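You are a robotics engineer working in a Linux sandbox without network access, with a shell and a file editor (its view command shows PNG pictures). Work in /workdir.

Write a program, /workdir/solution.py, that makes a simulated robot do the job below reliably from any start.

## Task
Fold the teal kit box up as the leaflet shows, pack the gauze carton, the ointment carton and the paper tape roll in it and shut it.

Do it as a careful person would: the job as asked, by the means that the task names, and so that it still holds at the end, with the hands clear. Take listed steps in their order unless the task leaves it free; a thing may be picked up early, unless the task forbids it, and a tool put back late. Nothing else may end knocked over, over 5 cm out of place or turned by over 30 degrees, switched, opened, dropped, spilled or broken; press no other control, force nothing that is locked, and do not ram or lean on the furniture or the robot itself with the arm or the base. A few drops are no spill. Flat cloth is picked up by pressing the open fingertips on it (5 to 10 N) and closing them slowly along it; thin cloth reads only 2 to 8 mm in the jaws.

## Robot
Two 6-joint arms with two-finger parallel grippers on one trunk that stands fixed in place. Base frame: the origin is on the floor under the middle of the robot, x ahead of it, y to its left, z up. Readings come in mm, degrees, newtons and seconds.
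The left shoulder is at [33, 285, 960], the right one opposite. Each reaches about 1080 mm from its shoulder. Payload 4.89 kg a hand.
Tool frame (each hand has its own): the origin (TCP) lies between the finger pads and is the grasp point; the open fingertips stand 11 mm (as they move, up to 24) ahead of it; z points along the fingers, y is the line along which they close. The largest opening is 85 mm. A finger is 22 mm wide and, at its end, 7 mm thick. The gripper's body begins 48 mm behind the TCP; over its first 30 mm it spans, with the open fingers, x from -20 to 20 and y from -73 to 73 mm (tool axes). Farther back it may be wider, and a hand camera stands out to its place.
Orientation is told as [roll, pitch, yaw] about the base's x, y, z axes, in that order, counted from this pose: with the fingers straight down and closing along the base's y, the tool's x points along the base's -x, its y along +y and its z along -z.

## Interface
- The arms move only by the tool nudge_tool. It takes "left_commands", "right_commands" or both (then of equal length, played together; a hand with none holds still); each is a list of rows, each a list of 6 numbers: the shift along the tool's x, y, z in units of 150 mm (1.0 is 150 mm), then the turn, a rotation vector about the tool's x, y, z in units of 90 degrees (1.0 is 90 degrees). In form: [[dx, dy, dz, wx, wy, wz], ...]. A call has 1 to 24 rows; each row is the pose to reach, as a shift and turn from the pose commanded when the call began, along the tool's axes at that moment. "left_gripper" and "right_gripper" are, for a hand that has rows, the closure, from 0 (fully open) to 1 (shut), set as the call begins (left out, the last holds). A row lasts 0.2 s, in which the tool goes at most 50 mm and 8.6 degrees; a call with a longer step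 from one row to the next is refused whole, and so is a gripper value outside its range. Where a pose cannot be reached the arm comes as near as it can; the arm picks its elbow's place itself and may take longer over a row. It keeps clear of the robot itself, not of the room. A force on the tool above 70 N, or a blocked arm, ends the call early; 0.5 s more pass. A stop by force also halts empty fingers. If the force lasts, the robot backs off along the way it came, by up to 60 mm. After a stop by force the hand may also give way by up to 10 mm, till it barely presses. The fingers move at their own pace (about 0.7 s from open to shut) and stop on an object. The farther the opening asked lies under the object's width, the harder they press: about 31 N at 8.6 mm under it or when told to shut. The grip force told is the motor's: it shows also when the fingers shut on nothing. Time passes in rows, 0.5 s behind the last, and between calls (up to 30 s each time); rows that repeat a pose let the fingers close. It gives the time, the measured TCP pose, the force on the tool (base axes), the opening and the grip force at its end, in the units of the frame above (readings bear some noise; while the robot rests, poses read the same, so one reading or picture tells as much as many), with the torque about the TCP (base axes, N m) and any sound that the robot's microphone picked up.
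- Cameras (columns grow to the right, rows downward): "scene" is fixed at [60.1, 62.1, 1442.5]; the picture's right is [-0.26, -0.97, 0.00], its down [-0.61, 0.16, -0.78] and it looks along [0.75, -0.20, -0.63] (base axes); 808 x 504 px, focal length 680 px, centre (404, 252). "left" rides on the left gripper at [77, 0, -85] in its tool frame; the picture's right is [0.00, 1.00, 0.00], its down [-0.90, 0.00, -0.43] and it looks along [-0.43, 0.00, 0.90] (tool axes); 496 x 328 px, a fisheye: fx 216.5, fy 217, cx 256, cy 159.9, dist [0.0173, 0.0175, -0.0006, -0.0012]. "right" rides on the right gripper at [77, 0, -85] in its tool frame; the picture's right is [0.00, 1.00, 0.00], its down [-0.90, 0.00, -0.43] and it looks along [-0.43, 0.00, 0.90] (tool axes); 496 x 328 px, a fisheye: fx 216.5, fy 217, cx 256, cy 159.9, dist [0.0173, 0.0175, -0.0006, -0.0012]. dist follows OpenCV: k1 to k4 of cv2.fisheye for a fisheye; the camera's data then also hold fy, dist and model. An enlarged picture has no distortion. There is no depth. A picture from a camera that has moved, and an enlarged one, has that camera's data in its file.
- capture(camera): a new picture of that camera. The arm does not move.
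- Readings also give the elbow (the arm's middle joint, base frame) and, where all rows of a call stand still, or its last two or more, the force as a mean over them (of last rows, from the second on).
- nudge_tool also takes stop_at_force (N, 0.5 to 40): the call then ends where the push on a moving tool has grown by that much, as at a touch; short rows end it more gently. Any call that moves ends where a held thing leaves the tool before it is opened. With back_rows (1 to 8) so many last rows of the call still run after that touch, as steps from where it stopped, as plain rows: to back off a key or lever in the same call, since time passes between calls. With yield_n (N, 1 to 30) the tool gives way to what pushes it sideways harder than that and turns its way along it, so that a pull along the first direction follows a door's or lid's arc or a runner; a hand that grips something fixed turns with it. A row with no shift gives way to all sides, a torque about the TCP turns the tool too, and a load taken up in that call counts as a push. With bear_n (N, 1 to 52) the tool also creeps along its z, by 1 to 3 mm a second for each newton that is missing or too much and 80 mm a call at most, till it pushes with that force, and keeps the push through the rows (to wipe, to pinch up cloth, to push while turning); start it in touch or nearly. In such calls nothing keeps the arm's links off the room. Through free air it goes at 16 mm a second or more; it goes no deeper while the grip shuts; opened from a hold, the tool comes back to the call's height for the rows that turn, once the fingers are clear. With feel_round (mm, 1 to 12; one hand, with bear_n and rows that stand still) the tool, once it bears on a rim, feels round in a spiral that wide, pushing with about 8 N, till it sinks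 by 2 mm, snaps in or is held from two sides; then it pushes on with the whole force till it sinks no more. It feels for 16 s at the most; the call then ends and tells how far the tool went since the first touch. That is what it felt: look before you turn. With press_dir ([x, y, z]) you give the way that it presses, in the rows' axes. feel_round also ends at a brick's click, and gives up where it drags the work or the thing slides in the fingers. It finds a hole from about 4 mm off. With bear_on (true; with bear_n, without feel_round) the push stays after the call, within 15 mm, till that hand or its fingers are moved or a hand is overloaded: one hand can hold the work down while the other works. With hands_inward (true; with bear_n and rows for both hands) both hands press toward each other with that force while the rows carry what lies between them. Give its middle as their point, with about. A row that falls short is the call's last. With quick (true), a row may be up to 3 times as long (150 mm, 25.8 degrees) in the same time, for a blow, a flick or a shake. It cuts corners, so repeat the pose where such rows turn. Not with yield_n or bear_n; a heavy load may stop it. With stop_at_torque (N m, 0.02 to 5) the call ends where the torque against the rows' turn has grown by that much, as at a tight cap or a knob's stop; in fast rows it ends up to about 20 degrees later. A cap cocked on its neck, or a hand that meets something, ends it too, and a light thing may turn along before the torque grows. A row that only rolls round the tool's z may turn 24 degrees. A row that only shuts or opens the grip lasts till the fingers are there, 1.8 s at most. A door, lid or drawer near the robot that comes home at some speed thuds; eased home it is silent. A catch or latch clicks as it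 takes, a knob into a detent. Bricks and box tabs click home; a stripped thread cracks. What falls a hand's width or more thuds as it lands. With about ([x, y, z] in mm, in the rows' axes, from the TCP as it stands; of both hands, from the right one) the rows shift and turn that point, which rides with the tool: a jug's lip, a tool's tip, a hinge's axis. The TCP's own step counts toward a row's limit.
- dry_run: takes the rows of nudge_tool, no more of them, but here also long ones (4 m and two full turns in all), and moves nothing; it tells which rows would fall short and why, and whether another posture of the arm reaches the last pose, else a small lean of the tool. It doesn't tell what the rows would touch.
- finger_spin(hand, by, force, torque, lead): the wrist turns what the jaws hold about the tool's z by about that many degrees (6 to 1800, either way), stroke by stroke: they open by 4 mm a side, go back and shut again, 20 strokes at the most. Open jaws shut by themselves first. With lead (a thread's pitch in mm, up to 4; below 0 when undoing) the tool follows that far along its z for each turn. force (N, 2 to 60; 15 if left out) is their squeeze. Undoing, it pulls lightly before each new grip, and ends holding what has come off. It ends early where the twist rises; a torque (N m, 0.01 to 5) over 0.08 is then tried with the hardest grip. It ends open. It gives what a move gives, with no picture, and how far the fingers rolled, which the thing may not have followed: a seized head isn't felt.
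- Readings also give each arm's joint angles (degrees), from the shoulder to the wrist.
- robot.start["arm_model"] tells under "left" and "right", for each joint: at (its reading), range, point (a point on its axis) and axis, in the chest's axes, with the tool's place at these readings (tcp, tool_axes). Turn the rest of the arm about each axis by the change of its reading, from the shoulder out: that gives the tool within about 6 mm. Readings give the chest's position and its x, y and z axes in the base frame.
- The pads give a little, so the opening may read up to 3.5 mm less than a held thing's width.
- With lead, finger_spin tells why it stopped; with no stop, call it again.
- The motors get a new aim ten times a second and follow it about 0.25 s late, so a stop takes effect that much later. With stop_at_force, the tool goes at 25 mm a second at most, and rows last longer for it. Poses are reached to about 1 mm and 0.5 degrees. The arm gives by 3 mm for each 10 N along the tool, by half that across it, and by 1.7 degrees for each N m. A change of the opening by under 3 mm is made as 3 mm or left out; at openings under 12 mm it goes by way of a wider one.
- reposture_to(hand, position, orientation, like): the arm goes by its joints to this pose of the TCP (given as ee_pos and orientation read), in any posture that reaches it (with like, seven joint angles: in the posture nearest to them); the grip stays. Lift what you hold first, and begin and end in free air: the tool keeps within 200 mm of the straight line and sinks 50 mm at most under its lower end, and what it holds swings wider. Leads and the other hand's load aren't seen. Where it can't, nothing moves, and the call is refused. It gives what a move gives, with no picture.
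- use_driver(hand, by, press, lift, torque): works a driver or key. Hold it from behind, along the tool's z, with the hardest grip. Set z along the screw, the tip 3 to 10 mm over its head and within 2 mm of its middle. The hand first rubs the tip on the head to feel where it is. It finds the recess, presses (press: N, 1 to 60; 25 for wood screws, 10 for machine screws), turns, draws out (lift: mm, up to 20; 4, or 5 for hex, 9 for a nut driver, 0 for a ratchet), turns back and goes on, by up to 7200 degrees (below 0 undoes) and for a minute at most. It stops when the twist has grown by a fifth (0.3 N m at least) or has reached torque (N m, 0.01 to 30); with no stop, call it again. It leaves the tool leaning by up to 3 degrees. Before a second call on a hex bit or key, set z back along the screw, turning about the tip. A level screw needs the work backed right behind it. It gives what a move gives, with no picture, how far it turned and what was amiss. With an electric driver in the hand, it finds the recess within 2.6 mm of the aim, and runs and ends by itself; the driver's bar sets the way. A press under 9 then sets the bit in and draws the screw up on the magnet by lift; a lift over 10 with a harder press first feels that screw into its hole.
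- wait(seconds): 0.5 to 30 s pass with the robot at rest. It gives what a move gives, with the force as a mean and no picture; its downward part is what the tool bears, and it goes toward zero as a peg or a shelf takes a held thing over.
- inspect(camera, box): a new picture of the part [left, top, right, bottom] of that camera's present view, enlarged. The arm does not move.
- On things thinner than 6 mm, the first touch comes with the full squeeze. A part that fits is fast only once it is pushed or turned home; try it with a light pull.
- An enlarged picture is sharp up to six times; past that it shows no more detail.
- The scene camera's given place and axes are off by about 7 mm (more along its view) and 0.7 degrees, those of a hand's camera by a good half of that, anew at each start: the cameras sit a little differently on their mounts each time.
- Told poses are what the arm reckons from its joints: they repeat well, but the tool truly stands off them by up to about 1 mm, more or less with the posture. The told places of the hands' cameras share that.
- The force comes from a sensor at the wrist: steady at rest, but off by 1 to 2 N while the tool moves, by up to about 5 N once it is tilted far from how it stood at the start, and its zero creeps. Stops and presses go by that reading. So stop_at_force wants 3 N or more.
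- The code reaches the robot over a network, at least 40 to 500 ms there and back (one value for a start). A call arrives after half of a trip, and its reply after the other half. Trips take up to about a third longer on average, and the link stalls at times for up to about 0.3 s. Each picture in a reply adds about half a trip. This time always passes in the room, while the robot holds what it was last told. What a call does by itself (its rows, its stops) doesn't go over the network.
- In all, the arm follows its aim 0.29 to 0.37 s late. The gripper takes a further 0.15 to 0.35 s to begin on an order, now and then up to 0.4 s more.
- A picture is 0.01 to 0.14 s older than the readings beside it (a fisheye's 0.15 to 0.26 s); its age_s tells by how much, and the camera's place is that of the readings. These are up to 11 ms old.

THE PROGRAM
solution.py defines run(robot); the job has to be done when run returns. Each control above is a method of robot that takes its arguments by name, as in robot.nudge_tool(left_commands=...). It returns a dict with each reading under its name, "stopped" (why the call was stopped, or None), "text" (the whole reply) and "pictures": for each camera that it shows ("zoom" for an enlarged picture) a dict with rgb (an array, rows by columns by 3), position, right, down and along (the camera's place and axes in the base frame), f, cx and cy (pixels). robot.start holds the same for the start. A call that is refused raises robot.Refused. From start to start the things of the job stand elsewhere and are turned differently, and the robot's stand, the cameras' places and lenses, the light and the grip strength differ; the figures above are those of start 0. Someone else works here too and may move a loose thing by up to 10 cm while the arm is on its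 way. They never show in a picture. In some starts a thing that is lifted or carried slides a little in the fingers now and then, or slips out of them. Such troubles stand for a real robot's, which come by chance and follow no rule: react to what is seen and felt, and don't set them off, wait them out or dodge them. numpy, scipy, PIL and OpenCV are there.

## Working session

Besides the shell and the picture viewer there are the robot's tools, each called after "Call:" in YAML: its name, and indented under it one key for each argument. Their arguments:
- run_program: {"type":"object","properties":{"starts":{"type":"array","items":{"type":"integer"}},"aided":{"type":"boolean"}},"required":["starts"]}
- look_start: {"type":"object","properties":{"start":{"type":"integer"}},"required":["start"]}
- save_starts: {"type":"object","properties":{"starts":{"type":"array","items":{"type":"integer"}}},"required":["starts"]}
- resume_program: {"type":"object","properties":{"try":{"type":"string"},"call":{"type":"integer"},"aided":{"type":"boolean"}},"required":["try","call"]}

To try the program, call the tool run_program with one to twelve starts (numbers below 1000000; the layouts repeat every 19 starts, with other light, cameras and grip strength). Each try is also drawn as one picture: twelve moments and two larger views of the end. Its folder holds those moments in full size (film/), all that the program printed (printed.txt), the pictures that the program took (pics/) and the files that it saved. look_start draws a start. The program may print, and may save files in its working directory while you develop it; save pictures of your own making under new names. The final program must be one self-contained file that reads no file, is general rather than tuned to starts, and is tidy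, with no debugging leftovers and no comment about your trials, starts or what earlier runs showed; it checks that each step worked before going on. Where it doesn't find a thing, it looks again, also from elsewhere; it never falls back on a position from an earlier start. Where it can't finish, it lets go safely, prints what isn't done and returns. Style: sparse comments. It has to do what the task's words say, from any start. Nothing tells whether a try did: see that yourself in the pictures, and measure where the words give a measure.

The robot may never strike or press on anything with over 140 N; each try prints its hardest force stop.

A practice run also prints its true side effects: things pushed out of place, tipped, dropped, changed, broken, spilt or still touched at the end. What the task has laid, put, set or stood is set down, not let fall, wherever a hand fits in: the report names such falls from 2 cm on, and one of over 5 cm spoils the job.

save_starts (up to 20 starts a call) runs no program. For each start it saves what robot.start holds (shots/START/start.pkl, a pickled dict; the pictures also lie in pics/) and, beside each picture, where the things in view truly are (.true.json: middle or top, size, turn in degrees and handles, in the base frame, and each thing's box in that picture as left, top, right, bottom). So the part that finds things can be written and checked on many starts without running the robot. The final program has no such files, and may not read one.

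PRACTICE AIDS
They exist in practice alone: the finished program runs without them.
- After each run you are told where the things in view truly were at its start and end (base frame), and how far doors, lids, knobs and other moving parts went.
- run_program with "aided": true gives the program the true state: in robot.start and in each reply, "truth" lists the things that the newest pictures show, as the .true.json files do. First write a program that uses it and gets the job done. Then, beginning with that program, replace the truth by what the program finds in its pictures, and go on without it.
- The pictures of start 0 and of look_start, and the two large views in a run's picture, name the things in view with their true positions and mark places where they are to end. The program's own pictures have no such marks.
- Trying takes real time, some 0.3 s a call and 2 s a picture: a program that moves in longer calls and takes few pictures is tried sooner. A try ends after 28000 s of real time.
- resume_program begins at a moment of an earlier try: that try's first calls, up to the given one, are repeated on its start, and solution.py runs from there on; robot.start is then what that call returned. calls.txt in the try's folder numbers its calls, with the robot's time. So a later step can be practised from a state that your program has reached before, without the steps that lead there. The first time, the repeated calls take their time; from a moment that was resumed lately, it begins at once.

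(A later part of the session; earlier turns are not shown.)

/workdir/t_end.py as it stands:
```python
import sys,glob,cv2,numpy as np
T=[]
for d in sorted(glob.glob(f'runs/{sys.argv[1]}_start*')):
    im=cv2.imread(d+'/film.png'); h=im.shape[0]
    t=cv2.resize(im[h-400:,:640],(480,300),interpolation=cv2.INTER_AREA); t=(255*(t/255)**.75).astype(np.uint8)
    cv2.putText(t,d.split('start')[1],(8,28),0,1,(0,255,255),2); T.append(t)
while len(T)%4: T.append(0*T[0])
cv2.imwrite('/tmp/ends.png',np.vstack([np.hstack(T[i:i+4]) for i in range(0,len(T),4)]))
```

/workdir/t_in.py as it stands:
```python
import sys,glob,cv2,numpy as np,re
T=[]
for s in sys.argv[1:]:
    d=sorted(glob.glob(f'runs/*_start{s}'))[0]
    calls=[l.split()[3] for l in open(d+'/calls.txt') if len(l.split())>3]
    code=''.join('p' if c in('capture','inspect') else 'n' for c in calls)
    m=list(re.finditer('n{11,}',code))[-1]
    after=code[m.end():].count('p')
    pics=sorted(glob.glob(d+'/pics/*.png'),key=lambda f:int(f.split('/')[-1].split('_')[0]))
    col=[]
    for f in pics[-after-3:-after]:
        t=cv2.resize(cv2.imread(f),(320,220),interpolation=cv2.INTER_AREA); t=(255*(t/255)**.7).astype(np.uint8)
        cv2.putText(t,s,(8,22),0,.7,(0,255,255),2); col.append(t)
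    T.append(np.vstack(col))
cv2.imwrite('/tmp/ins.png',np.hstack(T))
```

View /tmp/ins.png

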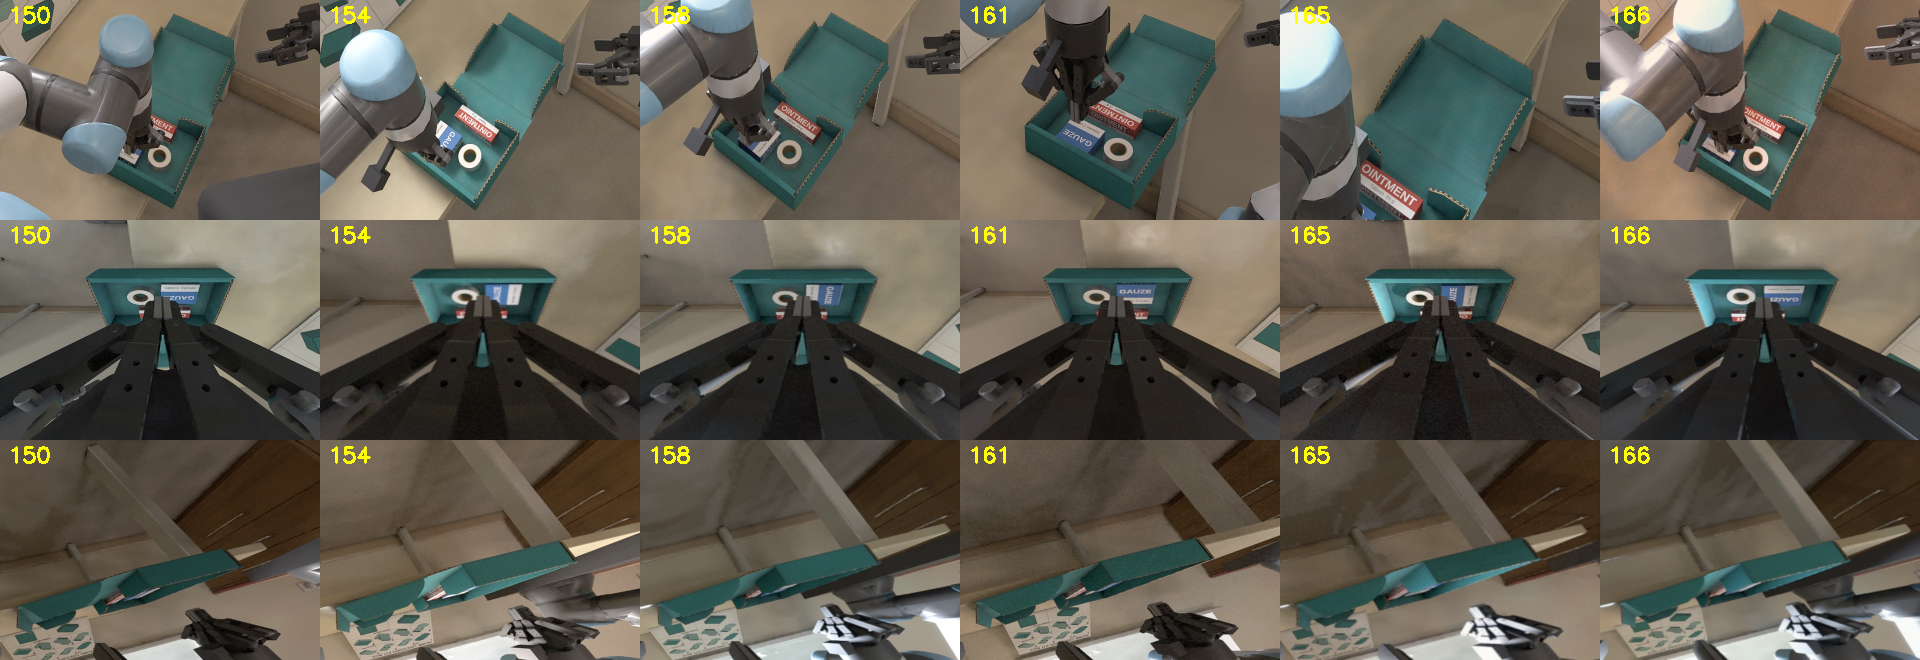

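Call:
run_program:
  starts: [167,168,169,170,171,172,173,174,175,176,177,178]

```text
start 167: the program ran to its end; ended at 1399 s after 608 calls; force stops 0; side effects: none; picture: runs/106_start167/film.png
truly, at the start (base frame, mm): teal kit box middle [741.0, -34.0, 741.0], turned -150.0 degrees; gauze carton middle [1009.0, -351.0, 751.0], turned -138.0 degrees; teal kit box inside top [742.0, -36.0, 743.0], turned -150.0 degrees; ointment carton middle [1107.0, -253.0, 750.0], turned -55.0 degrees; paper tape roll middle [556.0, 148.0, 749.0], turned 48.0 degrees; teal kit box inner wall middle [664.0, 98.0, 741.0], turned to -0.0 degrees (shut 90.0, open 0.0); teal kit box wall top middle [678.0, 74.0, 741.0], turned to -0.0 degrees (shut 90.0, open 0.0); teal kit box front wall middle [691.0, 51.0, 741.0], turned to -0.0 degrees (shut 90.0, open 0.0); teal kit box right front ear middle [591.0, -6.0, 741.0], turned to -0.0 degrees (shut 90.0, open 0.0); teal kit box left front ear middle [790.0, 111.0, 741.0], turned to -0.0 degrees (shut 90.0, open 0.0); teal kit box right side middle [641.0, -92.0, 741.0], turned to 0.0 degrees (shut 90.0, open 0.0); teal kit box right back ear middle [691.0, -177.0, 741.0], turned to 0.0 degrees (shut 90.0, open 0.0); teal kit box right lid wing middle [748.0, -255.0, 741.0], turned to 0.0 degrees (shut 90.0, open 0.0); teal kit box left side middle [841.0, 24.0, 741.0], turned to 0.0 degrees (shut 90.0, open 0.0); teal kit box back wall middle [791.0, -119.0, 741.0], turned to -0.0 degrees (shut 90.0, open 0.0); teal kit box lid middle [838.0, -199.0, 741.0], turned to -0.0 degrees (shut 90.0, open 0.0)
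truly, at the end (base frame, mm): teal kit box middle [597.0, 66.0, 741.0], turned -140.0 degrees; gauze carton middle [607.0, 100.0, 754.0], turned -139.0 degrees; teal kit box inside top [598.0, 64.0, 743.0], turned -140.0 degrees; ointment carton middle [635.0, 34.0, 753.0], turned -140.0 degrees; paper tape roll middle [568.0, 53.0, 752.0], turned -93.0 degrees
truly, parts that move: teal kit box inner wall turns from 90 (shut) to 0 (open) degrees: -0 at the start, -0.1 to 109.2 on the way, 96 at the end; teal kit box wall top turns from 90 (shut) to 0 (open) degrees: -0 at the start, -0 to 98.8 on the way, 83.1 at the end; teal kit box front wall turns from 90 (shut) to 0 (open) degrees: -0 at the start, -0 to 90.7 on the way, 89.4 at the end; teal kit box right front ear turns from 90 (shut) to 0 (open) degrees: -0 at the start, -50.7 to 156 on the way, 89.6 at the end; teal kit box left front ear turns from 90 (shut) to 0 (open) degrees: -0 at the start, -22.2 to 154 on the way, 89.6 at the end; teal kit box right side turns from 90 (shut) to 0 (open) degrees: 0 at the start, 0 to 152.3 on the way, 90.6 at the end; teal kit box right back ear turns from 90 (shut) to 0 (open) degrees: 0 at the start, -50.7 to 153.4 on the way, 89.5 at the end; teal kit box right lid wing turns from 90 (shut) to 0 (open) degrees: 0 at the start, 0 to 159.7 on the way, 95.4 at the end
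The gauze carton has to be taken anew: stopped in row 18 (right hand): the held thing left the tool.
The box is folded, packed and shut.

start 168: the program ran to its end; ended at 1428 s after 554 calls; force stops 0; side effects: none; picture: runs/106_start168/film.png
truly, at the start (base frame, mm): teal kit box middle [644.0, -225.0, 741.0], turned -161.0 degrees; gauze carton middle [892.0, -552.0, 751.0], turned 22.0 degrees; teal kit box inside top [645.0, -227.0, 743.0], turned -161.0 degrees; ointment carton middle [983.0, -436.0, 750.0], turned 161.0 degrees; paper tape roll middle [522.0, 52.0, 749.0], turned 157.0 degrees; teal kit box inner wall middle [595.0, -81.0, 741.0], turned to -0.0 degrees (shut 90.0, open 0.0); teal kit box wall top middle [603.0, -106.0, 741.0], turned to -0.0 degrees (shut 90.0, open 0.0); teal kit box front wall middle [612.0, -132.0, 741.0], turned to -0.0 degrees (shut 90.0, open 0.0); teal kit box right front ear middle [502.0, -168.0, 741.0], turned to -0.0 degrees (shut 90.0, open 0.0); teal kit box left front ear middle [721.0, -93.0, 741.0], turned to -0.0 degrees (shut 90.0, open 0.0); teal kit box right back ear middle [566.0, -355.0, 741.0], turned to 0.0 degrees (shut 90.0, open 0.0); teal kit box right lid wing middle [607.0, -443.0, 741.0], turned to 0.0 degrees (shut 90.0, open 0.0); teal kit box right side middle [535.0, -263.0, 741.0], turned to 0.0 degrees (shut 90.0, open 0.0); leaflet middle [878.0, -48.0, 873.0], turned -45.0 degrees; teal kit box left side middle [753.0, -188.0, 741.0], turned to 0.0 degrees (shut 90.0, open 0.0); teal kit box lid middle [706.0, -406.0, 741.0], turned to -0.0 degrees (shut 90.0, open 0.0)
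truly, at the end (base frame, mm): teal kit box middle [626.0, -245.0, 741.0], turned -138.0 degrees; gauze carton middle [635.0, -211.0, 754.0], turned 132.0 degrees; teal kit box inside top [627.0, -246.0, 743.0], turned -138.0 degrees; ointment carton middle [662.0, -272.0, 753.0], turned -138.0 degrees; paper tape roll middle [590.0, -264.0, 752.0], turned -10.0 degrees; teal kit box right lid wing middle [565.0, -304.0, 773.0], turned to 95.0 degrees (shut 90.0, open 0.0); teal kit box right side middle [558.0, -306.0, 766.0], turned to 89.6 degrees (shut 90.0, open 0.0)
truly, parts that move: teal kit box inner wall turns from 90 (shut) to 0 (open) degrees: -0 at the start, -0 to 109.4 on the way, 96.9 at the end; teal kit box wall top turns from 90 (shut) to 0 (open) degrees: -0 at the start, -0 to 97.7 on the way, 82.1 at the end; teal kit box front wall turns from 90 (shut) to 0 (open) degrees: -0 at the start, -0 to 90.8 on the way, 89.4 at the end; teal kit box right front ear turns from 90 (shut) to 0 (open) degrees: -0 at the start, -39.6 to 157.3 on the way, 89.6 at the end; teal kit box left front ear turns from 90 (shut) to 0 (open) degrees: -0 at the start, -18.1 to 154.9 on the way, 89.6 at the end; teal kit box right back ear turns from 90 (shut) to 0 (open) degrees: 0 at the start, -39.5 to 153 on the way, 89.8 at the end; teal kit box right lid wing turns from 90 (shut) to 0 (open) degrees: 0 at the start, 0 to 158.9 on the way, 95 at the end; teal kit box right side turns from 90 (shut) to 0 (open) degrees: 0 at the start, 0 to 149.3 on the way, 89.6 at the end
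The box is folded, packed and shut.

start 169: the program ran to its end; ended at 1145 s after 545 calls; force stops 0; side effects: none; picture: runs/106_start169/film.png
truly, at the start (base frame, mm): teal kit box middle [722.0, -195.0, 741.0], turned -123.0 degrees; gauze carton middle [1120.0, -386.0, 751.0], turned -177.0 degrees; teal kit box inside top [723.0, -196.0, 743.0], turned -123.0 degrees; ointment carton middle [955.0, -519.0, 750.0], turned 169.0 degrees; paper tape roll middle [620.0, 247.0, 749.0], turned 79.0 degrees; teal kit box right front ear middle [575.0, -236.0, 741.0], turned to -0.0 degrees (shut 90.0, open 0.0); teal kit box right side middle [658.0, -291.0, 741.0], turned to 0.0 degrees (shut 90.0, open 0.0); teal kit box right back ear middle [740.0, -345.0, 741.0], turned to 0.0 degrees (shut 90.0, open 0.0); teal kit box front wall middle [640.0, -141.0, 741.0], turned to -0.0 degrees (shut 90.0, open 0.0); teal kit box wall top middle [617.0, -126.0, 741.0], turned to -0.0 degrees (shut 90.0, open 0.0); teal kit box inner wall middle [595.0, -111.0, 741.0], turned to 0.0 degrees (shut 90.0, open 0.0); teal kit box left front ear middle [702.0, -43.0, 741.0], turned to -0.0 degrees (shut 90.0, open 0.0); teal kit box right lid wing middle [826.0, -390.0, 741.0], turned to 0.0 degrees (shut 90.0, open 0.0); teal kit box back wall middle [804.0, -249.0, 741.0], turned to -0.0 degrees (shut 90.0, open 0.0); teal kit box lid middle [882.0, -300.0, 741.0], turned to -0.0 degrees (shut 90.0, open 0.0); teal kit box left side middle [786.0, -98.0, 741.0], turned to 0.0 degrees (shut 90.0, open 0.0)
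truly, at the end (base frame, mm): teal kit box middle [541.0, -22.0, 741.0], turned -139.0 degrees; gauze carton middle [552.0, 13.0, 754.0], turned 132.0 degrees; teal kit box inside top [542.0, -24.0, 743.0], turned -139.0 degrees; paper tape roll middle [512.0, -36.0, 752.0], turned -30.0 degrees
truly, parts that move: teal kit box right front ear turns from 90 (shut) to 0 (open) degrees: -0 at the start, -47.7 to 153.1 on the way, 89.6 at the end; teal kit box right side turns from 90 (shut) to 0 (open) degrees: 0 at the start, 0 to 151.4 on the way, 90.2 at the end; teal kit box right back ear turns from 90 (shut) to 0 (open) degrees: 0 at the start, -47.6 to 154.3 on the way, 90.6 at the end; teal kit box front wall turns from 90 (shut) to 0 (open) degrees: -0 at the start, -0 to 90.6 on the way, 89.4 at the end; teal kit box wall top turns from 90 (shut) to 0 (open) degrees: -0 at the start, -0 to 98.6 on the way, 85.1 at the end; teal kit box inner wall turns from 90 (shut) to 0 (open) degrees: 0 at the start, 0 to 109.2 on the way, 94 at the end; teal kit box left front ear turns from 90 (shut) to 0 (open) degrees: -0 at the start, -41.1 to 153.1 on the way, 89.6 at the end; teal kit box right lid wing turns from 90 (shut) to 0 (open) degrees: 0 at the start, 0 to 161 on the way, 96.2 at the end
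The box is folded, packed and shut.

start 170: the program ran to its end; ended at 1313 s after 577 calls; force stops 0; side effects: none; picture: runs/106_start170/film.png
truly, at the start (base frame, mm): teal kit box middle [711.0, 257.0, 741.0], turned 118.0 degrees; gauze carton middle [941.0, 173.0, 751.0], turned 136.0 degrees; teal kit box inside top [710.0, 256.0, 743.0], turned 118.0 degrees; ointment carton middle [986.0, 287.0, 750.0], turned -116.0 degrees; paper tape roll middle [323.0, 236.0, 749.0], turned 96.0 degrees; leaflet middle [665.0, 534.0, 873.0], turned -3.0 degrees; teal kit box left lid wing middle [588.0, 74.0, 741.0], turned to 0.0 degrees (shut 90.0, open 0.0); teal kit box left back ear middle [678.0, 109.0, 741.0], turned to 0.0 degrees (shut 90.0, open 0.0); teal kit box lid flap middle [463.0, 127.0, 741.0], turned to 0.0 degrees (shut 90.0, open 0.0); teal kit box right back ear middle [571.0, 314.0, 741.0], turned to 0.0 degrees (shut 90.0, open 0.0); teal kit box lid middle [542.0, 168.0, 741.0], turned to -0.0 degrees (shut 90.0, open 0.0); teal kit box right side middle [658.0, 360.0, 741.0], turned to 0.0 degrees (shut 90.0, open 0.0); teal kit box right lid wing middle [490.0, 260.0, 741.0], turned to 0.0 degrees (shut 90.0, open 0.0); teal kit box right front ear middle [746.0, 406.0, 741.0], turned to -0.0 degrees (shut 90.0, open 0.0); teal kit box back wall middle [624.0, 212.0, 741.0], turned to -0.0 degrees (shut 90.0, open 0.0); teal kit box left side middle [765.0, 155.0, 741.0], turned to 0.0 degrees (shut 90.0, open 0.0)
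truly, at the end (base frame, mm): teal kit box middle [552.0, 217.0, 741.0], turned -95.0 degrees; gauze carton middle [534.0, 248.0, 754.0], turned 174.0 degrees; teal kit box inside top [554.0, 217.0, 743.0], turned -95.0 degrees; ointment carton middle [598.0, 222.0, 753.0], turned -95.0 degrees; paper tape roll middle [532.0, 187.0, 752.0], turned 50.0 degrees; teal kit box wall top middle [482.0, 224.0, 790.0], turned to 82.9 degrees (shut 90.0, open 0.0); teal kit box front wall middle [478.0, 224.0, 766.0], turned to 89.4 degrees (shut 90.0, open 0.0); teal kit box inner wall middle [486.0, 223.0, 767.0], turned to 96.2 degrees (shut 90.0, open 0.0); teal kit box lid flap middle [489.0, 223.0, 766.0], turned to 88.2 degrees (shut 90.0, open 0.0); teal kit box lid middle [558.0, 217.0, 788.0], turned to 91.9 degrees (shut 90.0, open 0.0); teal kit box left lid wing middle [563.0, 301.0, 770.0], turned to 97.5 degrees (shut 90.0, open 0.0); teal kit box left side middle [561.0, 308.0, 766.0], turned to 90.7 degrees (shut 90.0, open 0.0); teal kit box right front ear middle [476.0, 161.0, 766.0], turned to 89.6 degrees (shut 90.0, open 0.0)
truly, parts that move: teal kit box left lid wing turns from 90 (shut) to 0 (open) degrees: 0 at the start, 0 to 163.2 on the way, 97.5 at the end; teal kit box left back ear turns from 90 (shut) to 0 (open) degrees: 0 at the start, -48.2 to 153.2 on the way, 90.9 at the end; teal kit box lid flap turns from 90 (shut) to 0 (open) degrees: 0 at the start, 0 to 110.2 on the way, 88.2 at the end; teal kit box right back ear turns from 90 (shut) to 0 (open) degrees: 0 at the start, -39.9 to 151.1 on the way, 89.6 at the end; teal kit box lid turns from 90 (shut) to 0 (open) degrees: -0 at the start, -2.7 to 91.9 on the way, 91.9 at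 the end; teal kit box right side turns from 90 (shut) to 0 (open) degrees: 0 at the start, 0 to 149.4 on the way, 89.3 at the end; teal kit box right lid wing turns from 90 (shut) to 0 (open) degrees: 0 at the start, 0 to 160.7 on the way, 96 at the end; teal kit box right front ear turns from 90 (shut) to 0 (open) degrees: -0 at the start, -39.9 to 157.5 on the way, 89.6 at the end
The box is folded, packed and shut.

start 171: the program ran to its end; ended at 1094 s after 503 calls; force stops 0; side effects: none; picture: runs/106_start171/film.png
truly, at the start (base frame, mm): teal kit box middle [728.0, -20.0, 741.0], turned -131.0 degrees; gauze carton middle [924.0, -357.0, 751.0], turned -38.0 degrees; teal kit box inside top [730.0, -21.0, 743.0], turned -131.0 degrees; ointment carton middle [1105.0, -297.0, 750.0], turned 153.0 degrees; paper tape roll middle [734.0, 243.0, 749.0], turned -72.0 degrees; teal kit box right back ear middle [727.0, -172.0, 741.0], turned to 0.0 degrees (shut 90.0, open 0.0); teal kit box right lid wing middle [807.0, -227.0, 741.0], turned to 0.0 degrees (shut 90.0, open 0.0); teal kit box inner wall middle [613.0, 79.0, 741.0], turned to 0.0 degrees (shut 90.0, open 0.0); teal kit box right side middle [653.0, -108.0, 741.0], turned to 0.0 degrees (shut 90.0, open 0.0); teal kit box wall top middle [633.0, 62.0, 741.0], turned to -0.0 degrees (shut 90.0, open 0.0); teal kit box left front ear middle [728.0, 132.0, 741.0], turned to -0.0 degrees (shut 90.0, open 0.0); teal kit box front wall middle [654.0, 44.0, 741.0], turned to -0.0 degrees (shut 90.0, open 0.0); teal kit box right front ear middle [577.0, -43.0, 741.0], turned to -0.0 degrees (shut 90.0, open 0.0); teal kit box left side middle [804.0, 67.0, 741.0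], turned to 0.0 degrees (shut 90.0, open 0.0); teal kit box back wall middle [803.0, -84.0, 741.0], turned to -0.0 degrees (shut 90.0, open 0.0); teal kit box lid middle [873.0, -145.0, 741.0], turned to 0.0 degrees (shut 90.0, open 0.0)
truly, at the end (base frame, mm): teal kit box middle [629.0, 33.0, 741.0], turned -138.0 degrees; gauze carton middle [639.0, 67.0, 754.0], turned -48.0 degrees; teal kit box inside top [630.0, 32.0, 743.0], turned -138.0 degrees; ointment carton middle [668.0, 2.0, 753.0], turned -138.0 degrees; paper tape roll middle [599.0, 18.0, 752.0], turned -32.0 degrees
truly, parts that move: teal kit box right back ear turns from 90 (shut) to 0 (open) degrees: 0 at the start, -43 to 153.6 on the way, 90.1 at the end; teal kit box right lid wing turns from 90 (shut) to 0 (open) degrees: 0 at the start, 0 to 160.6 on the way, 95.9 at the end; teal kit box inner wall turns from 90 (shut) to 0 (open) degrees: 0 at the start, 0 to 109 on the way, 96.3 at the end; teal kit box right side turns from 90 (shut) to 0 (open) degrees: 0 at the start, 0 to 150.2 on the way, 89.8 at the end; teal kit box wall top turns from 90 (shut) to 0 (open) degrees: -0 at the start, -0 to 98.5 on the way, 82.8 at the end; teal kit box left front ear turns from 90 (shut) to 0 (open) degrees: -0 at the start, -27 to 154.4 on the way, 89.6 at the end; teal kit box front wall turns from 90 (shut) to 0 (open) degrees: -0 at the start, -0 to 90.6 on the way, 89.4 at the end; teal kit box right front ear turns from 90 (shut) to 0 (open) degrees: -0 at the start, -43 to 155.8 on the way, 89.6 at the end
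The box is folded, packed and shut.

start 172: the program ran to its end; ended at 1425 s after 603 calls; force stops 0; side effects: none; picture: runs/106_start172/film.png
truly, at the start (base frame, mm): teal kit box middle [726.0, -142.0, 741.0], turned 52.0 degrees; gauze carton middle [911.0, -460.0, 751.0], turned 143.0 degrees; teal kit box inside top [725.0, -141.0, 743.0], turned 52.0 degrees; ointment carton middle [1048.0, -430.0, 750.0], turned -166.0 degrees; paper tape roll middle [417.0, 70.0, 749.0], turned 71.0 degrees; teal kit box lid flap middle [507.0, 32.0, 741.0], turned to 0.0 degrees (shut 90.0, open 0.0); teal kit box right lid wing middle [639.0, 61.0, 741.0], turned to 0.0 degrees (shut 90.0, open 0.0); teal kit box lid middle [576.0, -23.0, 741.0], turned to 0.0 degrees (shut 90.0, open 0.0); teal kit box right back ear middle [721.0, 9.0, 741.0], turned to 0.0 degrees (shut 90.0, open 0.0); teal kit box back wall middle [649.0, -81.0, 741.0], turned to -0.0 degrees (shut 90.0, open 0.0); teal kit box left lid wing middle [509.0, -104.0, 741.0], turned to 0.0 degrees (shut 90.0, open 0.0); teal kit box left side middle [655.0, -232.0, 741.0], turned to 0.0 degrees (shut 90.0, open 0.0); teal kit box left back ear middle [578.0, -172.0, 741.0], turned to 0.0 degrees (shut 90.0, open 0.0); teal kit box left front ear middle [733.0, -294.0, 741.0], turned to -0.0 degrees (shut 90.0, open 0.0); teal kit box right side middle [798.0, -51.0, 741.0], turned to 0.0 degrees (shut 90.0, open 0.0)
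truly, at the end (base frame, mm): teal kit box middle [563.0, -38.0, 741.0], turned -140.0 degrees; gauze carton middle [571.0, -2.0, 754.0], turned -50.0 degrees; teal kit box inside top [564.0, -40.0, 743.0], turned -140.0 degrees; ointment carton middle [587.0, -82.0, 753.0], turned 40.0 degrees; paper tape roll middle [532.0, -51.0, 752.0], turned -68.0 degrees
truly, parts that move: teal kit box lid flap turns from 90 (shut) to 0 (open) degrees: 0 at the start, 0 to 106.5 on the way, 87.5 at the end; teal kit box right lid wing turns from 90 (shut) to 0 (open) degrees: 0 at the start, 0 to 159.2 on the way, 95.1 at the end; teal kit box lid turns from 90 (shut) to 0 (open) degrees: 0 at the start, -2.7 to 92.3 on the way, 92.3 at the end; teal kit box right back ear turns from 90 (shut) to 0 (open) degrees: 0 at the start, -17.7 to 152.8 on the way, 89.4 at the end; teal kit box back wall turns from 90 (shut) to 0 (open) degrees: -0 at the start, -0.3 to 90.6 on the way, 88.2 at the end; teal kit box left lid wing turns from 90 (shut) to 0 (open) degrees: 0 at the start, 0 to 165.8 on the way, 99.1 at the end; teal kit box left side turns from 90 (shut) to 0 (open) degrees: 0 at the start, 0 to 149.1 on the way, 89.5 at the end; teal kit box left back ear turns from 90 (shut) to 0 (open) degrees: 0 at the start, -38.7 to 153.7 on the way, 91.1 at the end
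The box is folded, packed and shut.

start 173: the program ran to its end; ended at 1302 s after 554 calls; force stops 0; side effects: none; picture: runs/106_start173/film.png
truly, at the start (base frame, mm): teal kit box middle [619.0, 316.0, 741.0], turned -83.0 degrees; gauze carton middle [994.0, 304.0, 751.0], turned 133.0 degrees; teal kit box inside top [621.0, 316.0, 743.0], turned -83.0 degrees; ointment carton middle [920.0, 549.0, 750.0], turned -51.0 degrees; paper tape roll middle [391.0, 340.0, 749.0], turned 145.0 degrees; leaflet middle [640.0, 646.0, 873.0], turned 1.0 degrees; teal kit box right front ear middle [534.0, 189.0, 741.0], turned to -0.0 degrees (shut 90.0, open 0.0); teal kit box left front ear middle [505.0, 418.0, 741.0], turned to -0.0 degrees (shut 90.0, open 0.0); teal kit box left side middle [604.0, 431.0, 741.0], turned to 0.0 degrees (shut 90.0, open 0.0); teal kit box right side middle [633.0, 201.0, 741.0], turned to 0.0 degrees (shut 90.0, open 0.0); teal kit box left back ear middle [701.0, 443.0, 741.0], turned to 0.0 degrees (shut 90.0, open 0.0); teal kit box right back ear middle [730.0, 214.0, 741.0], turned to 0.0 degrees (shut 90.0, open 0.0); teal kit box front wall middle [521.0, 303.0, 741.0], turned to -0.0 degrees (shut 90.0, open 0.0); teal kit box wall top middle [494.0, 300.0, 741.0], turned to -0.0 degrees (shut 90.0, open 0.0); teal kit box inner wall middle [468.0, 297.0, 741.0], turned to 0.0 degrees (shut 90.0, open 0.0); teal kit box left lid wing middle [799.0, 445.0, 741.0], turned to 0.0 degrees (shut 90.0, open 0.0)
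truly, at the end (base frame, mm): teal kit box middle [537.0, 318.0, 741.0], turned -95.0 degrees; teal kit box inside top [539.0, 317.0, 743.0], turned -95.0 degrees; teal kit box wall top middle [466.0, 324.0, 790.0], turned to 87.0 degrees (shut 90.0, open 0.0); teal kit box lid middle [544.0, 317.0, 789.0], turned to 92.6 degrees (shut 90.0, open 0.0); teal kit box lid flap middle [474.0, 323.0, 770.0], turned to 87.0 degrees (shut 90.0, open 0.0); teal kit box front wall middle [463.0, 324.0, 766.0], turned to 89.4 degrees (shut 90.0, open 0.0); teal kit box inner wall middle [470.0, 324.0, 766.0], turned to 92.1 degrees (shut 90.0, open 0.0); teal kit box left side middle [545.0, 408.0, 766.0], turned to 91.3 degrees (shut 90.0, open 0.0); teal kit box right front ear middle [461.0, 262.0, 765.0], turned to 89.6 degrees (shut 90.0, open 0.0); teal kit box right lid wing middle [533.0, 232.0, 771.0], turned to 95.9 degrees (shut 90.0, open 0.0)
truly, parts that move: teal kit box right front ear turns from 90 (shut) to 0 (open) degrees: -0 at the start, -50.2 to 155.6 on the way, 89.6 at the end; teal kit box left front ear turns from 90 (shut) to 0 (open) degrees: -0 at the start, -51.9 to 155.8 on the way, 89.6 at the end; teal kit box left side turns from 90 (shut) to 0 (open) degrees: 0 at the start, 0 to 152.6 on the way, 91.3 at the end; teal kit box right side turns from 90 (shut) to 0 (open) degrees: 0 at the start, 0 to 152.1 on the way, 91.1 at the end; teal kit box left back ear turns from 90 (shut) to 0 (open) degrees: 0 at the start, -51.9 to 153.8 on the way, 90.6 at the end; teal kit box right back ear turns from 90 (shut) to 0 (open) degrees: 0 at the start, -50.2 to 154.5 on the way, 89.8 at the end; teal kit box front wall turns from 90 (shut) to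 0 (open) degrees: -0 at the start, -0 to 90.7 on the way, 89.4 at the end; teal kit box wall top turns from 90 (shut) to 0 (open) degrees: -0 at the start, -0 to 99 on the way, 87 at the end
The ointment carton has to be taken anew: the fingers are empty.
The box is folded, packed and shut.

start 174: the program ran to its end; ended at 1396 s after 565 calls; force stops 0; side effects: none; picture: runs/106_start174/film.png
truly, at the start (base frame, mm): teal kit box middle [751.0, -277.0, 741.0], turned 50.0 degrees; gauze carton middle [889.0, -529.0, 751.0], turned -103.0 degrees; teal kit box inside top [750.0, -276.0, 743.0], turned 50.0 degrees; ointment carton middle [1030.0, -400.0, 750.0], turned -166.0 degrees; paper tape roll middle [512.0, 142.0, 749.0], turned -93.0 degrees; teal kit box lid flap middle [535.0, -99.0, 741.0], turned to 0.0 degrees (shut 90.0, open 0.0); teal kit box right lid wing middle [668.0, -72.0, 741.0], turned to 0.0 degrees (shut 90.0, open 0.0); teal kit box lid middle [604.0, -155.0, 741.0], turned to 0.0 degrees (shut 90.0, open 0.0); leaflet middle [862.0, -47.0, 873.0], turned -42.0 degrees; teal kit box left back ear middle [602.0, -304.0, 741.0], turned to 0.0 degrees (shut 90.0, open 0.0); teal kit box right back ear middle [749.0, -126.0, 741.0], turned to 0.0 degrees (shut 90.0, open 0.0); teal kit box left side middle [677.0, -366.0, 741.0], turned to 0.0 degrees (shut 90.0, open 0.0); teal kit box left lid wing middle [534.0, -235.0, 741.0], turned to 0.0 degrees (shut 90.0, open 0.0); teal kit box back wall middle [675.0, -215.0, 741.0], turned to -0.0 degrees (shut 90.0, open 0.0); teal kit box left front ear middle [754.0, -430.0, 741.0], turned to -0.0 degrees (shut 90.0, open 0.0)
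truly, at the end (base frame, mm): teal kit box middle [624.0, -246.0, 741.0], turned -139.0 degrees; gauze carton middle [638.0, -200.0, 754.0], turned -65.0 degrees; teal kit box inside top [625.0, -248.0, 743.0], turned -139.0 degrees; ointment carton middle [658.0, -275.0, 753.0], turned -139.0 degrees; paper tape roll middle [592.0, -225.0, 752.0], turned 175.0 degrees; teal kit box right lid wing middle [562.0, -305.0, 772.0], turned to 95.5 degrees (shut 90.0, open 0.0); teal kit box right side middle [555.0, -307.0, 766.0], turned to 89.2 degrees (shut 90.0, open 0.0)
truly, parts that move: teal kit box lid flap turns from 90 (shut) to 0 (open) degrees: 0 at the start, 0 to 107.9 on the way, 87.6 at the end; teal kit box right lid wing turns from 90 (shut) to 0 (open) degrees: 0 at the start, 0 to 159.8 on the way, 95.5 at the end; teal kit box lid turns from 90 (shut) to 0 (open) degrees: 0 at the start, -2.7 to 91.9 on the way, 91.9 at the end; teal kit box left back ear turns from 90 (shut) to 0 (open) degrees: 0 at the start, -43.6 to 154.9 on the way, 90.1 at the end; teal kit box right back ear turns from 90 (shut) to 0 (open) degrees: 0 at the start, -25.6 to 157.3 on the way, 90 at the end; teal kit box left side turns from 90 (shut) to 0 (open) degrees: 0 at the start, 0 to 150.4 on the way, 90 at the end; teal kit box left lid wing turns from 90 (shut) to 0 (open) degrees: 0 at the start, 0 to 160.6 on the way, 96 at the end; teal kit box back wall turns from 90 (shut) to 0 (open) degrees: -0 at the start, -0.7 to 90.6 on the way, 87.4 at the end
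The box is folded, packed and shut.

start 175: the program ran to its end; ended at 1256 s after 565 calls; force stops 0; side effects: none; picture: runs/106_start175/film.png
truly, at the start (base frame, mm): teal kit box middle [702.0, -165.0, 741.0], turned -154.0 degrees; gauze carton middle [1035.0, -276.0, 751.0], turned -159.0 degrees; teal kit box inside top [703.0, -167.0, 743.0], turned -154.0 degrees; ointment carton middle [947.0, -488.0, 750.0], turned -118.0 degrees; paper tape roll middle [535.0, 17.0, 749.0], turned -116.0 degrees; teal kit box inner wall middle [635.0, -28.0, 741.0], turned to -0.0 degrees (shut 90.0, open 0.0); teal kit box wall top middle [647.0, -52.0, 741.0], turned to -0.0 degrees (shut 90.0, open 0.0); teal kit box front wall middle [659.0, -77.0, 741.0], turned to -0.0 degrees (shut 90.0, open 0.0); teal kit box left front ear middle [762.0, -25.0, 741.0], turned to -0.0 degrees (shut 90.0, open 0.0); teal kit box right lid wing middle [693.0, -386.0, 741.0], turned to 0.0 degrees (shut 90.0, open 0.0); teal kit box right back ear middle [641.0, -304.0, 741.0], turned to 0.0 degrees (shut 90.0, open 0.0); teal kit box right front ear middle [554.0, -126.0, 741.0], turned to -0.0 degrees (shut 90.0, open 0.0); teal kit box right side middle [598.0, -216.0, 741.0], turned to 0.0 degrees (shut 90.0, open 0.0); teal kit box left side middle [806.0, -115.0, 741.0], turned to 0.0 degrees (shut 90.0, open 0.0); leaflet middle [961.0, 16.0, 873.0], turned -45.0 degrees; teal kit box lid middle [786.0, -337.0, 741.0], turned to -0.0 degrees (shut 90.0, open 0.0)
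truly, at the end (base frame, mm): teal kit box middle [571.0, -54.0, 741.0], turned -139.0 degrees; gauze carton middle [577.0, -20.0, 754.0], turned -48.0 degrees; teal kit box inside top [572.0, -55.0, 743.0], turned -139.0 degrees; ointment carton middle [606.0, -84.0, 753.0], turned -139.0 degrees; paper tape roll middle [541.0, -67.0, 752.0], turned 136.0 degrees
truly, parts that move: teal kit box inner wall turns from 90 (shut) to 0 (open) degrees: -0 at the start, -0 to 109.1 on the way, 94.1 at the end; teal kit box wall top turns from 90 (shut) to 0 (open) degrees: -0 at the start, -0 to 98.5 on the way, 85 at the end; teal kit box front wall turns from 90 (shut) to 0 (open) degrees: -0 at the start, -0 to 90.6 on the way, 89.4 at the end; teal kit box left front ear turns from 90 (shut) to 0 (open) degrees: -0 at the start, -33.1 to 154.7 on the way, 89.6 at the end; teal kit box right lid wing turns from 90 (shut) to 0 (open) degrees: 0 at the start, 0 to 166.2 on the way, 99.3 at the end; teal kit box right back ear turns from 90 (shut) to 0 (open) degrees: 0 at the start, -47.1 to 154.6 on the way, 90.3 at the end; teal kit box right front ear turns from 90 (shut) to 0 (open) degrees: -0 at the start, -47.1 to 154.3 on the way, 89.6 at the end; teal kit box right side turns from 90 (shut) to 0 (open) degrees: 0 at the start, 0 to 151.3 on the way, 90.4 at the end
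The box is folded, packed and shut.

start 176: the program ran to its end; ended at 1339 s after 611 calls; force stops 0; side effects: none; picture: runs/106_start176/film.png
truly, at the start (base frame, mm): teal kit box middle [658.0, -114.0, 741.0], turned -145.0 degrees; gauze carton middle [851.0, -414.0, 751.0], turned 4.0 degrees; teal kit box inside top [659.0, -116.0, 743.0], turned -145.0 degrees; ointment carton middle [1011.0, -365.0, 750.0], turned -116.0 degrees; paper tape roll middle [417.0, 71.0, 749.0], turned -15.0 degrees; teal kit box right lid wing middle [683.0, -334.0, 741.0], turned to 0.0 degrees (shut 90.0, open 0.0); teal kit box inner wall middle [570.0, 11.0, 741.0], turned to 0.0 degrees (shut 90.0, open 0.0); teal kit box wall top middle [586.0, -12.0, 741.0], turned to -0.0 degrees (shut 90.0, open 0.0); teal kit box right back ear middle [619.0, -261.0, 741.0], turned to 0.0 degrees (shut 90.0, open 0.0); teal kit box front wall middle [601.0, -34.0, 741.0], turned to -0.0 degrees (shut 90.0, open 0.0); teal kit box left front ear middle [695.0, 34.0, 741.0], turned to -0.0 degrees (shut 90.0, open 0.0); teal kit box lid flap middle [819.0, -343.0, 741.0], turned to 0.0 degrees (shut 90.0, open 0.0); teal kit box lid middle [768.0, -271.0, 741.0], turned to 0.0 degrees (shut 90.0, open 0.0); teal kit box right front ear middle [506.0, -99.0, 741.0], turned to -0.0 degrees (shut 90.0, open 0.0); teal kit box back wall middle [714.0, -195.0, 741.0], turned to -0.0 degrees (shut 90.0, open 0.0); teal kit box right side middle [563.0, -181.0, 741.0], turned to 0.0 degrees (shut 90.0, open 0.0)
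truly, at the end (base frame, mm): teal kit box middle [587.0, -133.0, 741.0], turned -139.0 degrees; gauze carton middle [595.0, -99.0, 754.0], turned 131.0 degrees; teal kit box inside top [588.0, -134.0, 743.0], turned -139.0 degrees; ointment carton middle [612.0, -170.0, 753.0], turned 41.0 degrees; paper tape roll middle [546.0, -156.0, 752.0], turned -4.0 degrees
truly, parts that move: teal kit box right lid wing turns from 90 (shut) to 0 (open) degrees: 0 at the start, -0.1 to 162.3 on the way, 97 at the end; teal kit box inner wall turns from 90 (shut) to 0 (open) degrees: 0 at the start, 0 to 109 on the way, 94 at the end; teal kit box wall top turns from 90 (shut) to 0 (open) degrees: -0 at the start, -0 to 98.6 on the way, 85.1 at the end; teal kit box right back ear turns from 90 (shut) to 0 (open) degrees: 0 at the start, -45.4 to 153.1 on the way, 90.3 at the end; teal kit box front wall turns from 90 (shut) to 0 (open) degrees: -0 at the start, -0 to 90.6 on the way, 89.4 at the end; teal kit box left front ear turns from 90 (shut) to 0 (open) degrees: -0 at the start, -39.1 to 154.8 on the way, 89.6 at the end; teal kit box lid flap turns from 90 (shut) to 0 (open) degrees: 0 at the start, 0 to 108.7 on the way, 86.8 at the end; teal kit box lid turns from 90 (shut) to 0 (open) degrees: 0 at the start, -2.6 to 92.9 on the way, 92.9 at the end
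The box is folded, packed and shut.

start 177: the program ran to its end; ended at 1149 s after 523 calls; force stops 0; side effects: none; picture: runs/106_start177/film.png
truly, at the start (base frame, mm): teal kit box middle [658.0, 308.0, 741.0], turned -110.0 degrees; gauze carton middle [1040.0, 215.0, 751.0], turned 32.0 degrees; teal kit box inside top [660.0, 307.0, 743.0], turned -110.0 degrees; ointment carton middle [1008.0, 353.0, 750.0], turned 58.0 degrees; paper tape roll middle [430.0, 224.0, 749.0], turned -3.0 degrees; teal kit box left front ear middle [605.0, 451.0, 741.0], turned to -0.0 degrees (shut 90.0, open 0.0); teal kit box inner wall middle [515.0, 361.0, 741.0], turned to 0.0 degrees (shut 90.0, open 0.0); teal kit box wall top middle [541.0, 351.0, 741.0], turned to -0.0 degrees (shut 90.0, open 0.0); leaflet middle [749.0, 594.0, 873.0], turned 1.0 degrees; teal kit box right side middle [618.0, 199.0, 741.0], turned to 0.0 degrees (shut 90.0, open 0.0); teal kit box front wall middle [566.0, 342.0, 741.0], turned to -0.0 degrees (shut 90.0, open 0.0); teal kit box right back ear middle [710.0, 165.0, 741.0], turned to 0.0 degrees (shut 90.0, open 0.0); teal kit box right front ear middle [525.0, 234.0, 741.0], turned to -0.0 degrees (shut 90.0, open 0.0); teal kit box left side middle [699.0, 416.0, 741.0], turned to 0.0 degrees (shut 90.0, open 0.0); teal kit box right lid wing middle [804.0, 141.0, 741.0], turned to 0.0 degrees (shut 90.0, open 0.0); teal kit box left back ear middle [790.0, 382.0, 741.0], turned to 0.0 degrees (shut 90.0, open 0.0)
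truly, at the end (base frame, mm): teal kit box middle [562.0, 267.0, 741.0], turned -96.0 degrees; gauze carton middle [546.0, 297.0, 754.0], turned 84.0 degrees; teal kit box inside top [564.0, 267.0, 743.0], turned -96.0 degrees; ointment carton middle [613.0, 271.0, 753.0], turned 84.0 degrees; paper tape roll middle [542.0, 236.0, 752.0], turned -129.0 degrees; teal kit box wall top middle [492.0, 275.0, 790.0], turned to 84.7 degrees (shut 90.0, open 0.0); teal kit box front wall middle [489.0, 275.0, 766.0], turned to 89.4 degrees (shut 90.0, open 0.0); teal kit box inner wall middle [496.0, 274.0, 767.0], turned to 94.5 degrees (shut 90.0, open 0.0); teal kit box lid flap middle [500.0, 274.0, 766.0], turned to 85.7 degrees (shut 90.0, open 0.0); teal kit box left lid wing middle [576.0, 351.0, 770.0], turned to 98.8 degrees (shut 90.0, open 0.0); teal kit box lid middle [569.0, 267.0, 788.0], turned to 94.0 degrees (shut 90.0, open 0.0); teal kit box left side middle [572.0, 358.0, 766.0], turned to 90.1 degrees (shut 90.0, open 0.0)
truly, parts that move: teal kit box left front ear turns from 90 (shut) to 0 (open) degrees: -0 at the start, -43.7 to 153.2 on the way, 89.6 at the end; teal kit box inner wall turns from 90 (shut) to 0 (open) degrees: 0 at the start, 0 to 108.9 on the way, 94.5 at the end; teal kit box wall top turns from 90 (shut) to 0 (open) degrees: -0 at the start, -0 to 98.5 on the way, 84.7 at the end; teal kit box right side turns from 90 (shut) to 0 (open) degrees: 0 at the start, 0 to 151.4 on the way, 90.5 at the end; teal kit box front wall turns from 90 (shut) to 0 (open) degrees: -0 at the start, -0 to 90.7 on the way, 89.4 at the end; teal kit box right back ear turns from 90 (shut) to 0 (open) degrees: 0 at the start, -47.6 to 155.6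 on the way, 90.2 at the end; teal kit box right front ear turns from 90 (shut) to 0 (open) degrees: -0 at the start, -47.6 to 158.2 on the way, 89.6 at the end; teal kit box left side turns from 90 (shut) to 0 (open) degrees: 0 at the start, 0 to 150.4 on the way, 90.1 at the end
The box is folded, packed and shut.

start 178: the program ran to its end; ended at 1410 s after 590 calls; force stops 0; side effects: none; picture: runs/106_start178/film.png
truly, at the start (base frame, mm): teal kit box middle [678.0, -135.0, 741.0], turned -134.0 degrees; gauze carton middle [1075.0, -367.0, 751.0], turned -148.0 degrees; teal kit box inside top [679.0, -136.0, 743.0], turned -134.0 degrees; ointment carton middle [970.0, -339.0, 750.0], turned 92.0 degrees; paper tape roll middle [483.0, 8.0, 749.0], turned -152.0 degrees; teal kit box inner wall middle [569.0, -29.0, 741.0], turned to 0.0 degrees (shut 90.0, open 0.0); teal kit box wall top middle [588.0, -48.0, 741.0], turned to -0.0 degrees (shut 90.0, open 0.0); teal kit box left front ear middle [687.0, 17.0, 741.0], turned to -0.0 degrees (shut 90.0, open 0.0); teal kit box front wall middle [608.0, -67.0, 741.0], turned to -0.0 degrees (shut 90.0, open 0.0); teal kit box right side middle [598.0, -218.0, 741.0], turned to 0.0 degrees (shut 90.0, open 0.0); teal kit box right back ear middle [668.0, -286.0, 741.0], turned to 0.0 degrees (shut 90.0, open 0.0); teal kit box right front ear middle [526.0, -149.0, 741.0], turned to -0.0 degrees (shut 90.0, open 0.0); teal kit box right lid wing middle [745.0, -346.0, 741.0], turned to 0.0 degrees (shut 90.0, open 0.0); teal kit box left side middle [759.0, -52.0, 741.0], turned to 0.0 degrees (shut 90.0, open 0.0); teal kit box back wall middle [749.0, -204.0, 741.0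], turned to -0.0 degrees (shut 90.0, open 0.0); leaflet middle [919.0, -18.0, 873.0], turned -48.0 degrees
truly, at the end (base frame, mm): teal kit box middle [644.0, -196.0, 741.0], turned -139.0 degrees; teal kit box inside top [645.0, -197.0, 743.0], turned -139.0 degrees
truly, parts that move: teal kit box inner wall turns from 90 (shut) to 0 (open) degrees: 0 at the start, 0 to 108.7 on the way, 95.2 at the end; teal kit box wall top turns from 90 (shut) to 0 (open) degrees: -0 at the start, -0 to 98.6 on the way, 83.9 at the end; teal kit box left front ear turns from 90 (shut) to 0 (open) degrees: -0 at the start, -24.1 to 154 on the way, 89.6 at the end; teal kit box front wall turns from 90 (shut) to 0 (open) degrees: -0 at the start, -0 to 90.7 on the way, 89.4 at the end; teal kit box right side turns from 90 (shut) to 0 (open) degrees: 0 at the start, 0 to 149.3 on the way, 90.3 at the end; teal kit box right back ear turns from 90 (shut) to 0 (open) degrees: 0 at the start, -39.4 to 156.9 on the way, 90.4 at the end; teal kit box right front ear turns from 90 (shut) to 0 (open) degrees: -0 at the start, -39.5 to 157.7 on the way, 89.6 at the end; teal kit box right lid wing turns from 90 (shut) to 0 (open) degrees: 0 at the start, 0 to 158.3 on the way, 94.6 at the end
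The box is folded, packed and shut.
```

```bash
cd /workdir && export OMP_NUM_THREADS=1; python t_end.py 106; python t_in.py 167 169 173 174 178; python - <<'E'
import cv2,numpy as np
a=cv2.imread('/tmp/ends.png'); b=cv2.imread('/tmp/ins.png')[:440]
b=np.hstack([b,np.zeros((440,a.shape[1]-b.shape[1],3),np.uint8)])
cv2.imwrite('/tmp/both.png',np.vstack([a,b]))
E
cmp solution.py final_105.py && echo same; grep -nE "open\(|pickle|truth|report|note_trouble|imwrite|imread|start [0-9]|\btrial|debug" solution.py; grep -nE "^(import|from)" solution.py; grep -n "#" solution.py | cut -c1-170; grep -n "print(" solution.py; cat runs/10[56]_*/printed.txt | sort | uniq -c
```

```text
same
1026:        paths = trial_paths(hand, ends, None if plain else free) if room_at_ends[1] > -3 else ()
1073:def trial_paths(hand, ends, free):
7:import contextlib
8:import itertools
9:import re
11:import cv2
12:import numpy as np
13:from scipy.spatial.transform import Rotation
29:# ---------------------------------------------------------------- geometry
90:# ---------------------------------------------------------------- the box
92:SKIN = 1.4  # half the card's thickness
145:FLOORS = ('base', 'back', 'lid')  # the panels that lie flat while the box is open
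201:# ---------------------------------------------------------------- the arms
236:SHYNESS = np.r_[[22] * 5, 10, 20, 52, 32, [0] * 7, 26, 0, [2] * 6]  # margins against the room and the other arm
237:FIXED, UPPER_ARM, FOREARM = 2, 11, 17  # this many of the arm's balls reach to its shoulder, elbow and wrist
238:# Balls that cover the robot's head and its mast, which hide part of the room from the scene camera.
272:PADS = 12  # this many of the gripper's balls cover the finger pads
332:# ---------------------------------------------------------------- pictures
585:# ---------------------------------------------------------------- the room
638:LEAFLET = (324, 420)  # up its slope and across
836:# ---------------------------------------------------------------- moving
838:GRIP_STEP = 3.0  # the fingers close on a carton in steps this small, so as not to dent it
839:FELT = 3.0  # the least grip force that tells of a thing between them
1064:PACE = np.array([1, 1, 1, 0.6, 0.6, 0.3])  # how much each joint's turn moves the arm
1128:# ---------------------------------------------------------------- choosing among ways to do a move
1204:# ---------------------------------------------------------------- the moves, in box axes
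1206:EDGE = 46.0  # where the table's edge runs under the box
1210:PRELOAD = 5.0  # a finger that is sent this far into the card presses with about 15 N
1211:FINGER = grid((-11, 11), (-7, 7), np.arange(-30, 0.1))  # the edges of the shut fingers, from the middle of their tip
1407:# Opening, y and height while the inner wall goes down. A fingertip that has to slide down a slope would curl.
1408:# The pinch rises with the wall as its tabs ride over the base, and then draws them down into their slots.
1589:# ---------------------------------------------------------------- knowing where things are
1591:TYPICAL_HEIGHT = 740.0  # of a table; a first guess only
1602:        self.doubts = (), ()  # hinges that a move may have changed, and guesses at how they stand
1604:        self.stale = False  # whether items may have been shoved since they were seen
1855:# ---------------------------------------------------------------- the job
1857:# How far a crease is bent at first, and the least angle at which it should come to rest.
1862:SPRING = 0.6  # the share of a bend that stays after it has been held for a while
2296:                print(f'The {name} has to be taken anew: {trouble}.')
2451:                print(f'A step has to be done again: {error}.')
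2476:                print('The lid has not gone home and is opened again.')
2508:        print('The box is folded, packed and shut.')
2510:        print(f"Stopped: {trouble}. Not done: {', '.join(step[0] for step in steps)}.")
2514:        print(f'The hands could not go to rest: {trouble}.')
     24 The box is folded, packed and shut.
      1 The gauze carton has to be taken anew: stopped in row 18 (right hand): the held thing left the tool.
      1 The gauze carton has to be taken anew: the fingers are empty.
      1 The gauze carton has to be taken anew: the fingers met something on their way down.
      3 The ointment carton has to be taken anew: the fingers are empty.
```

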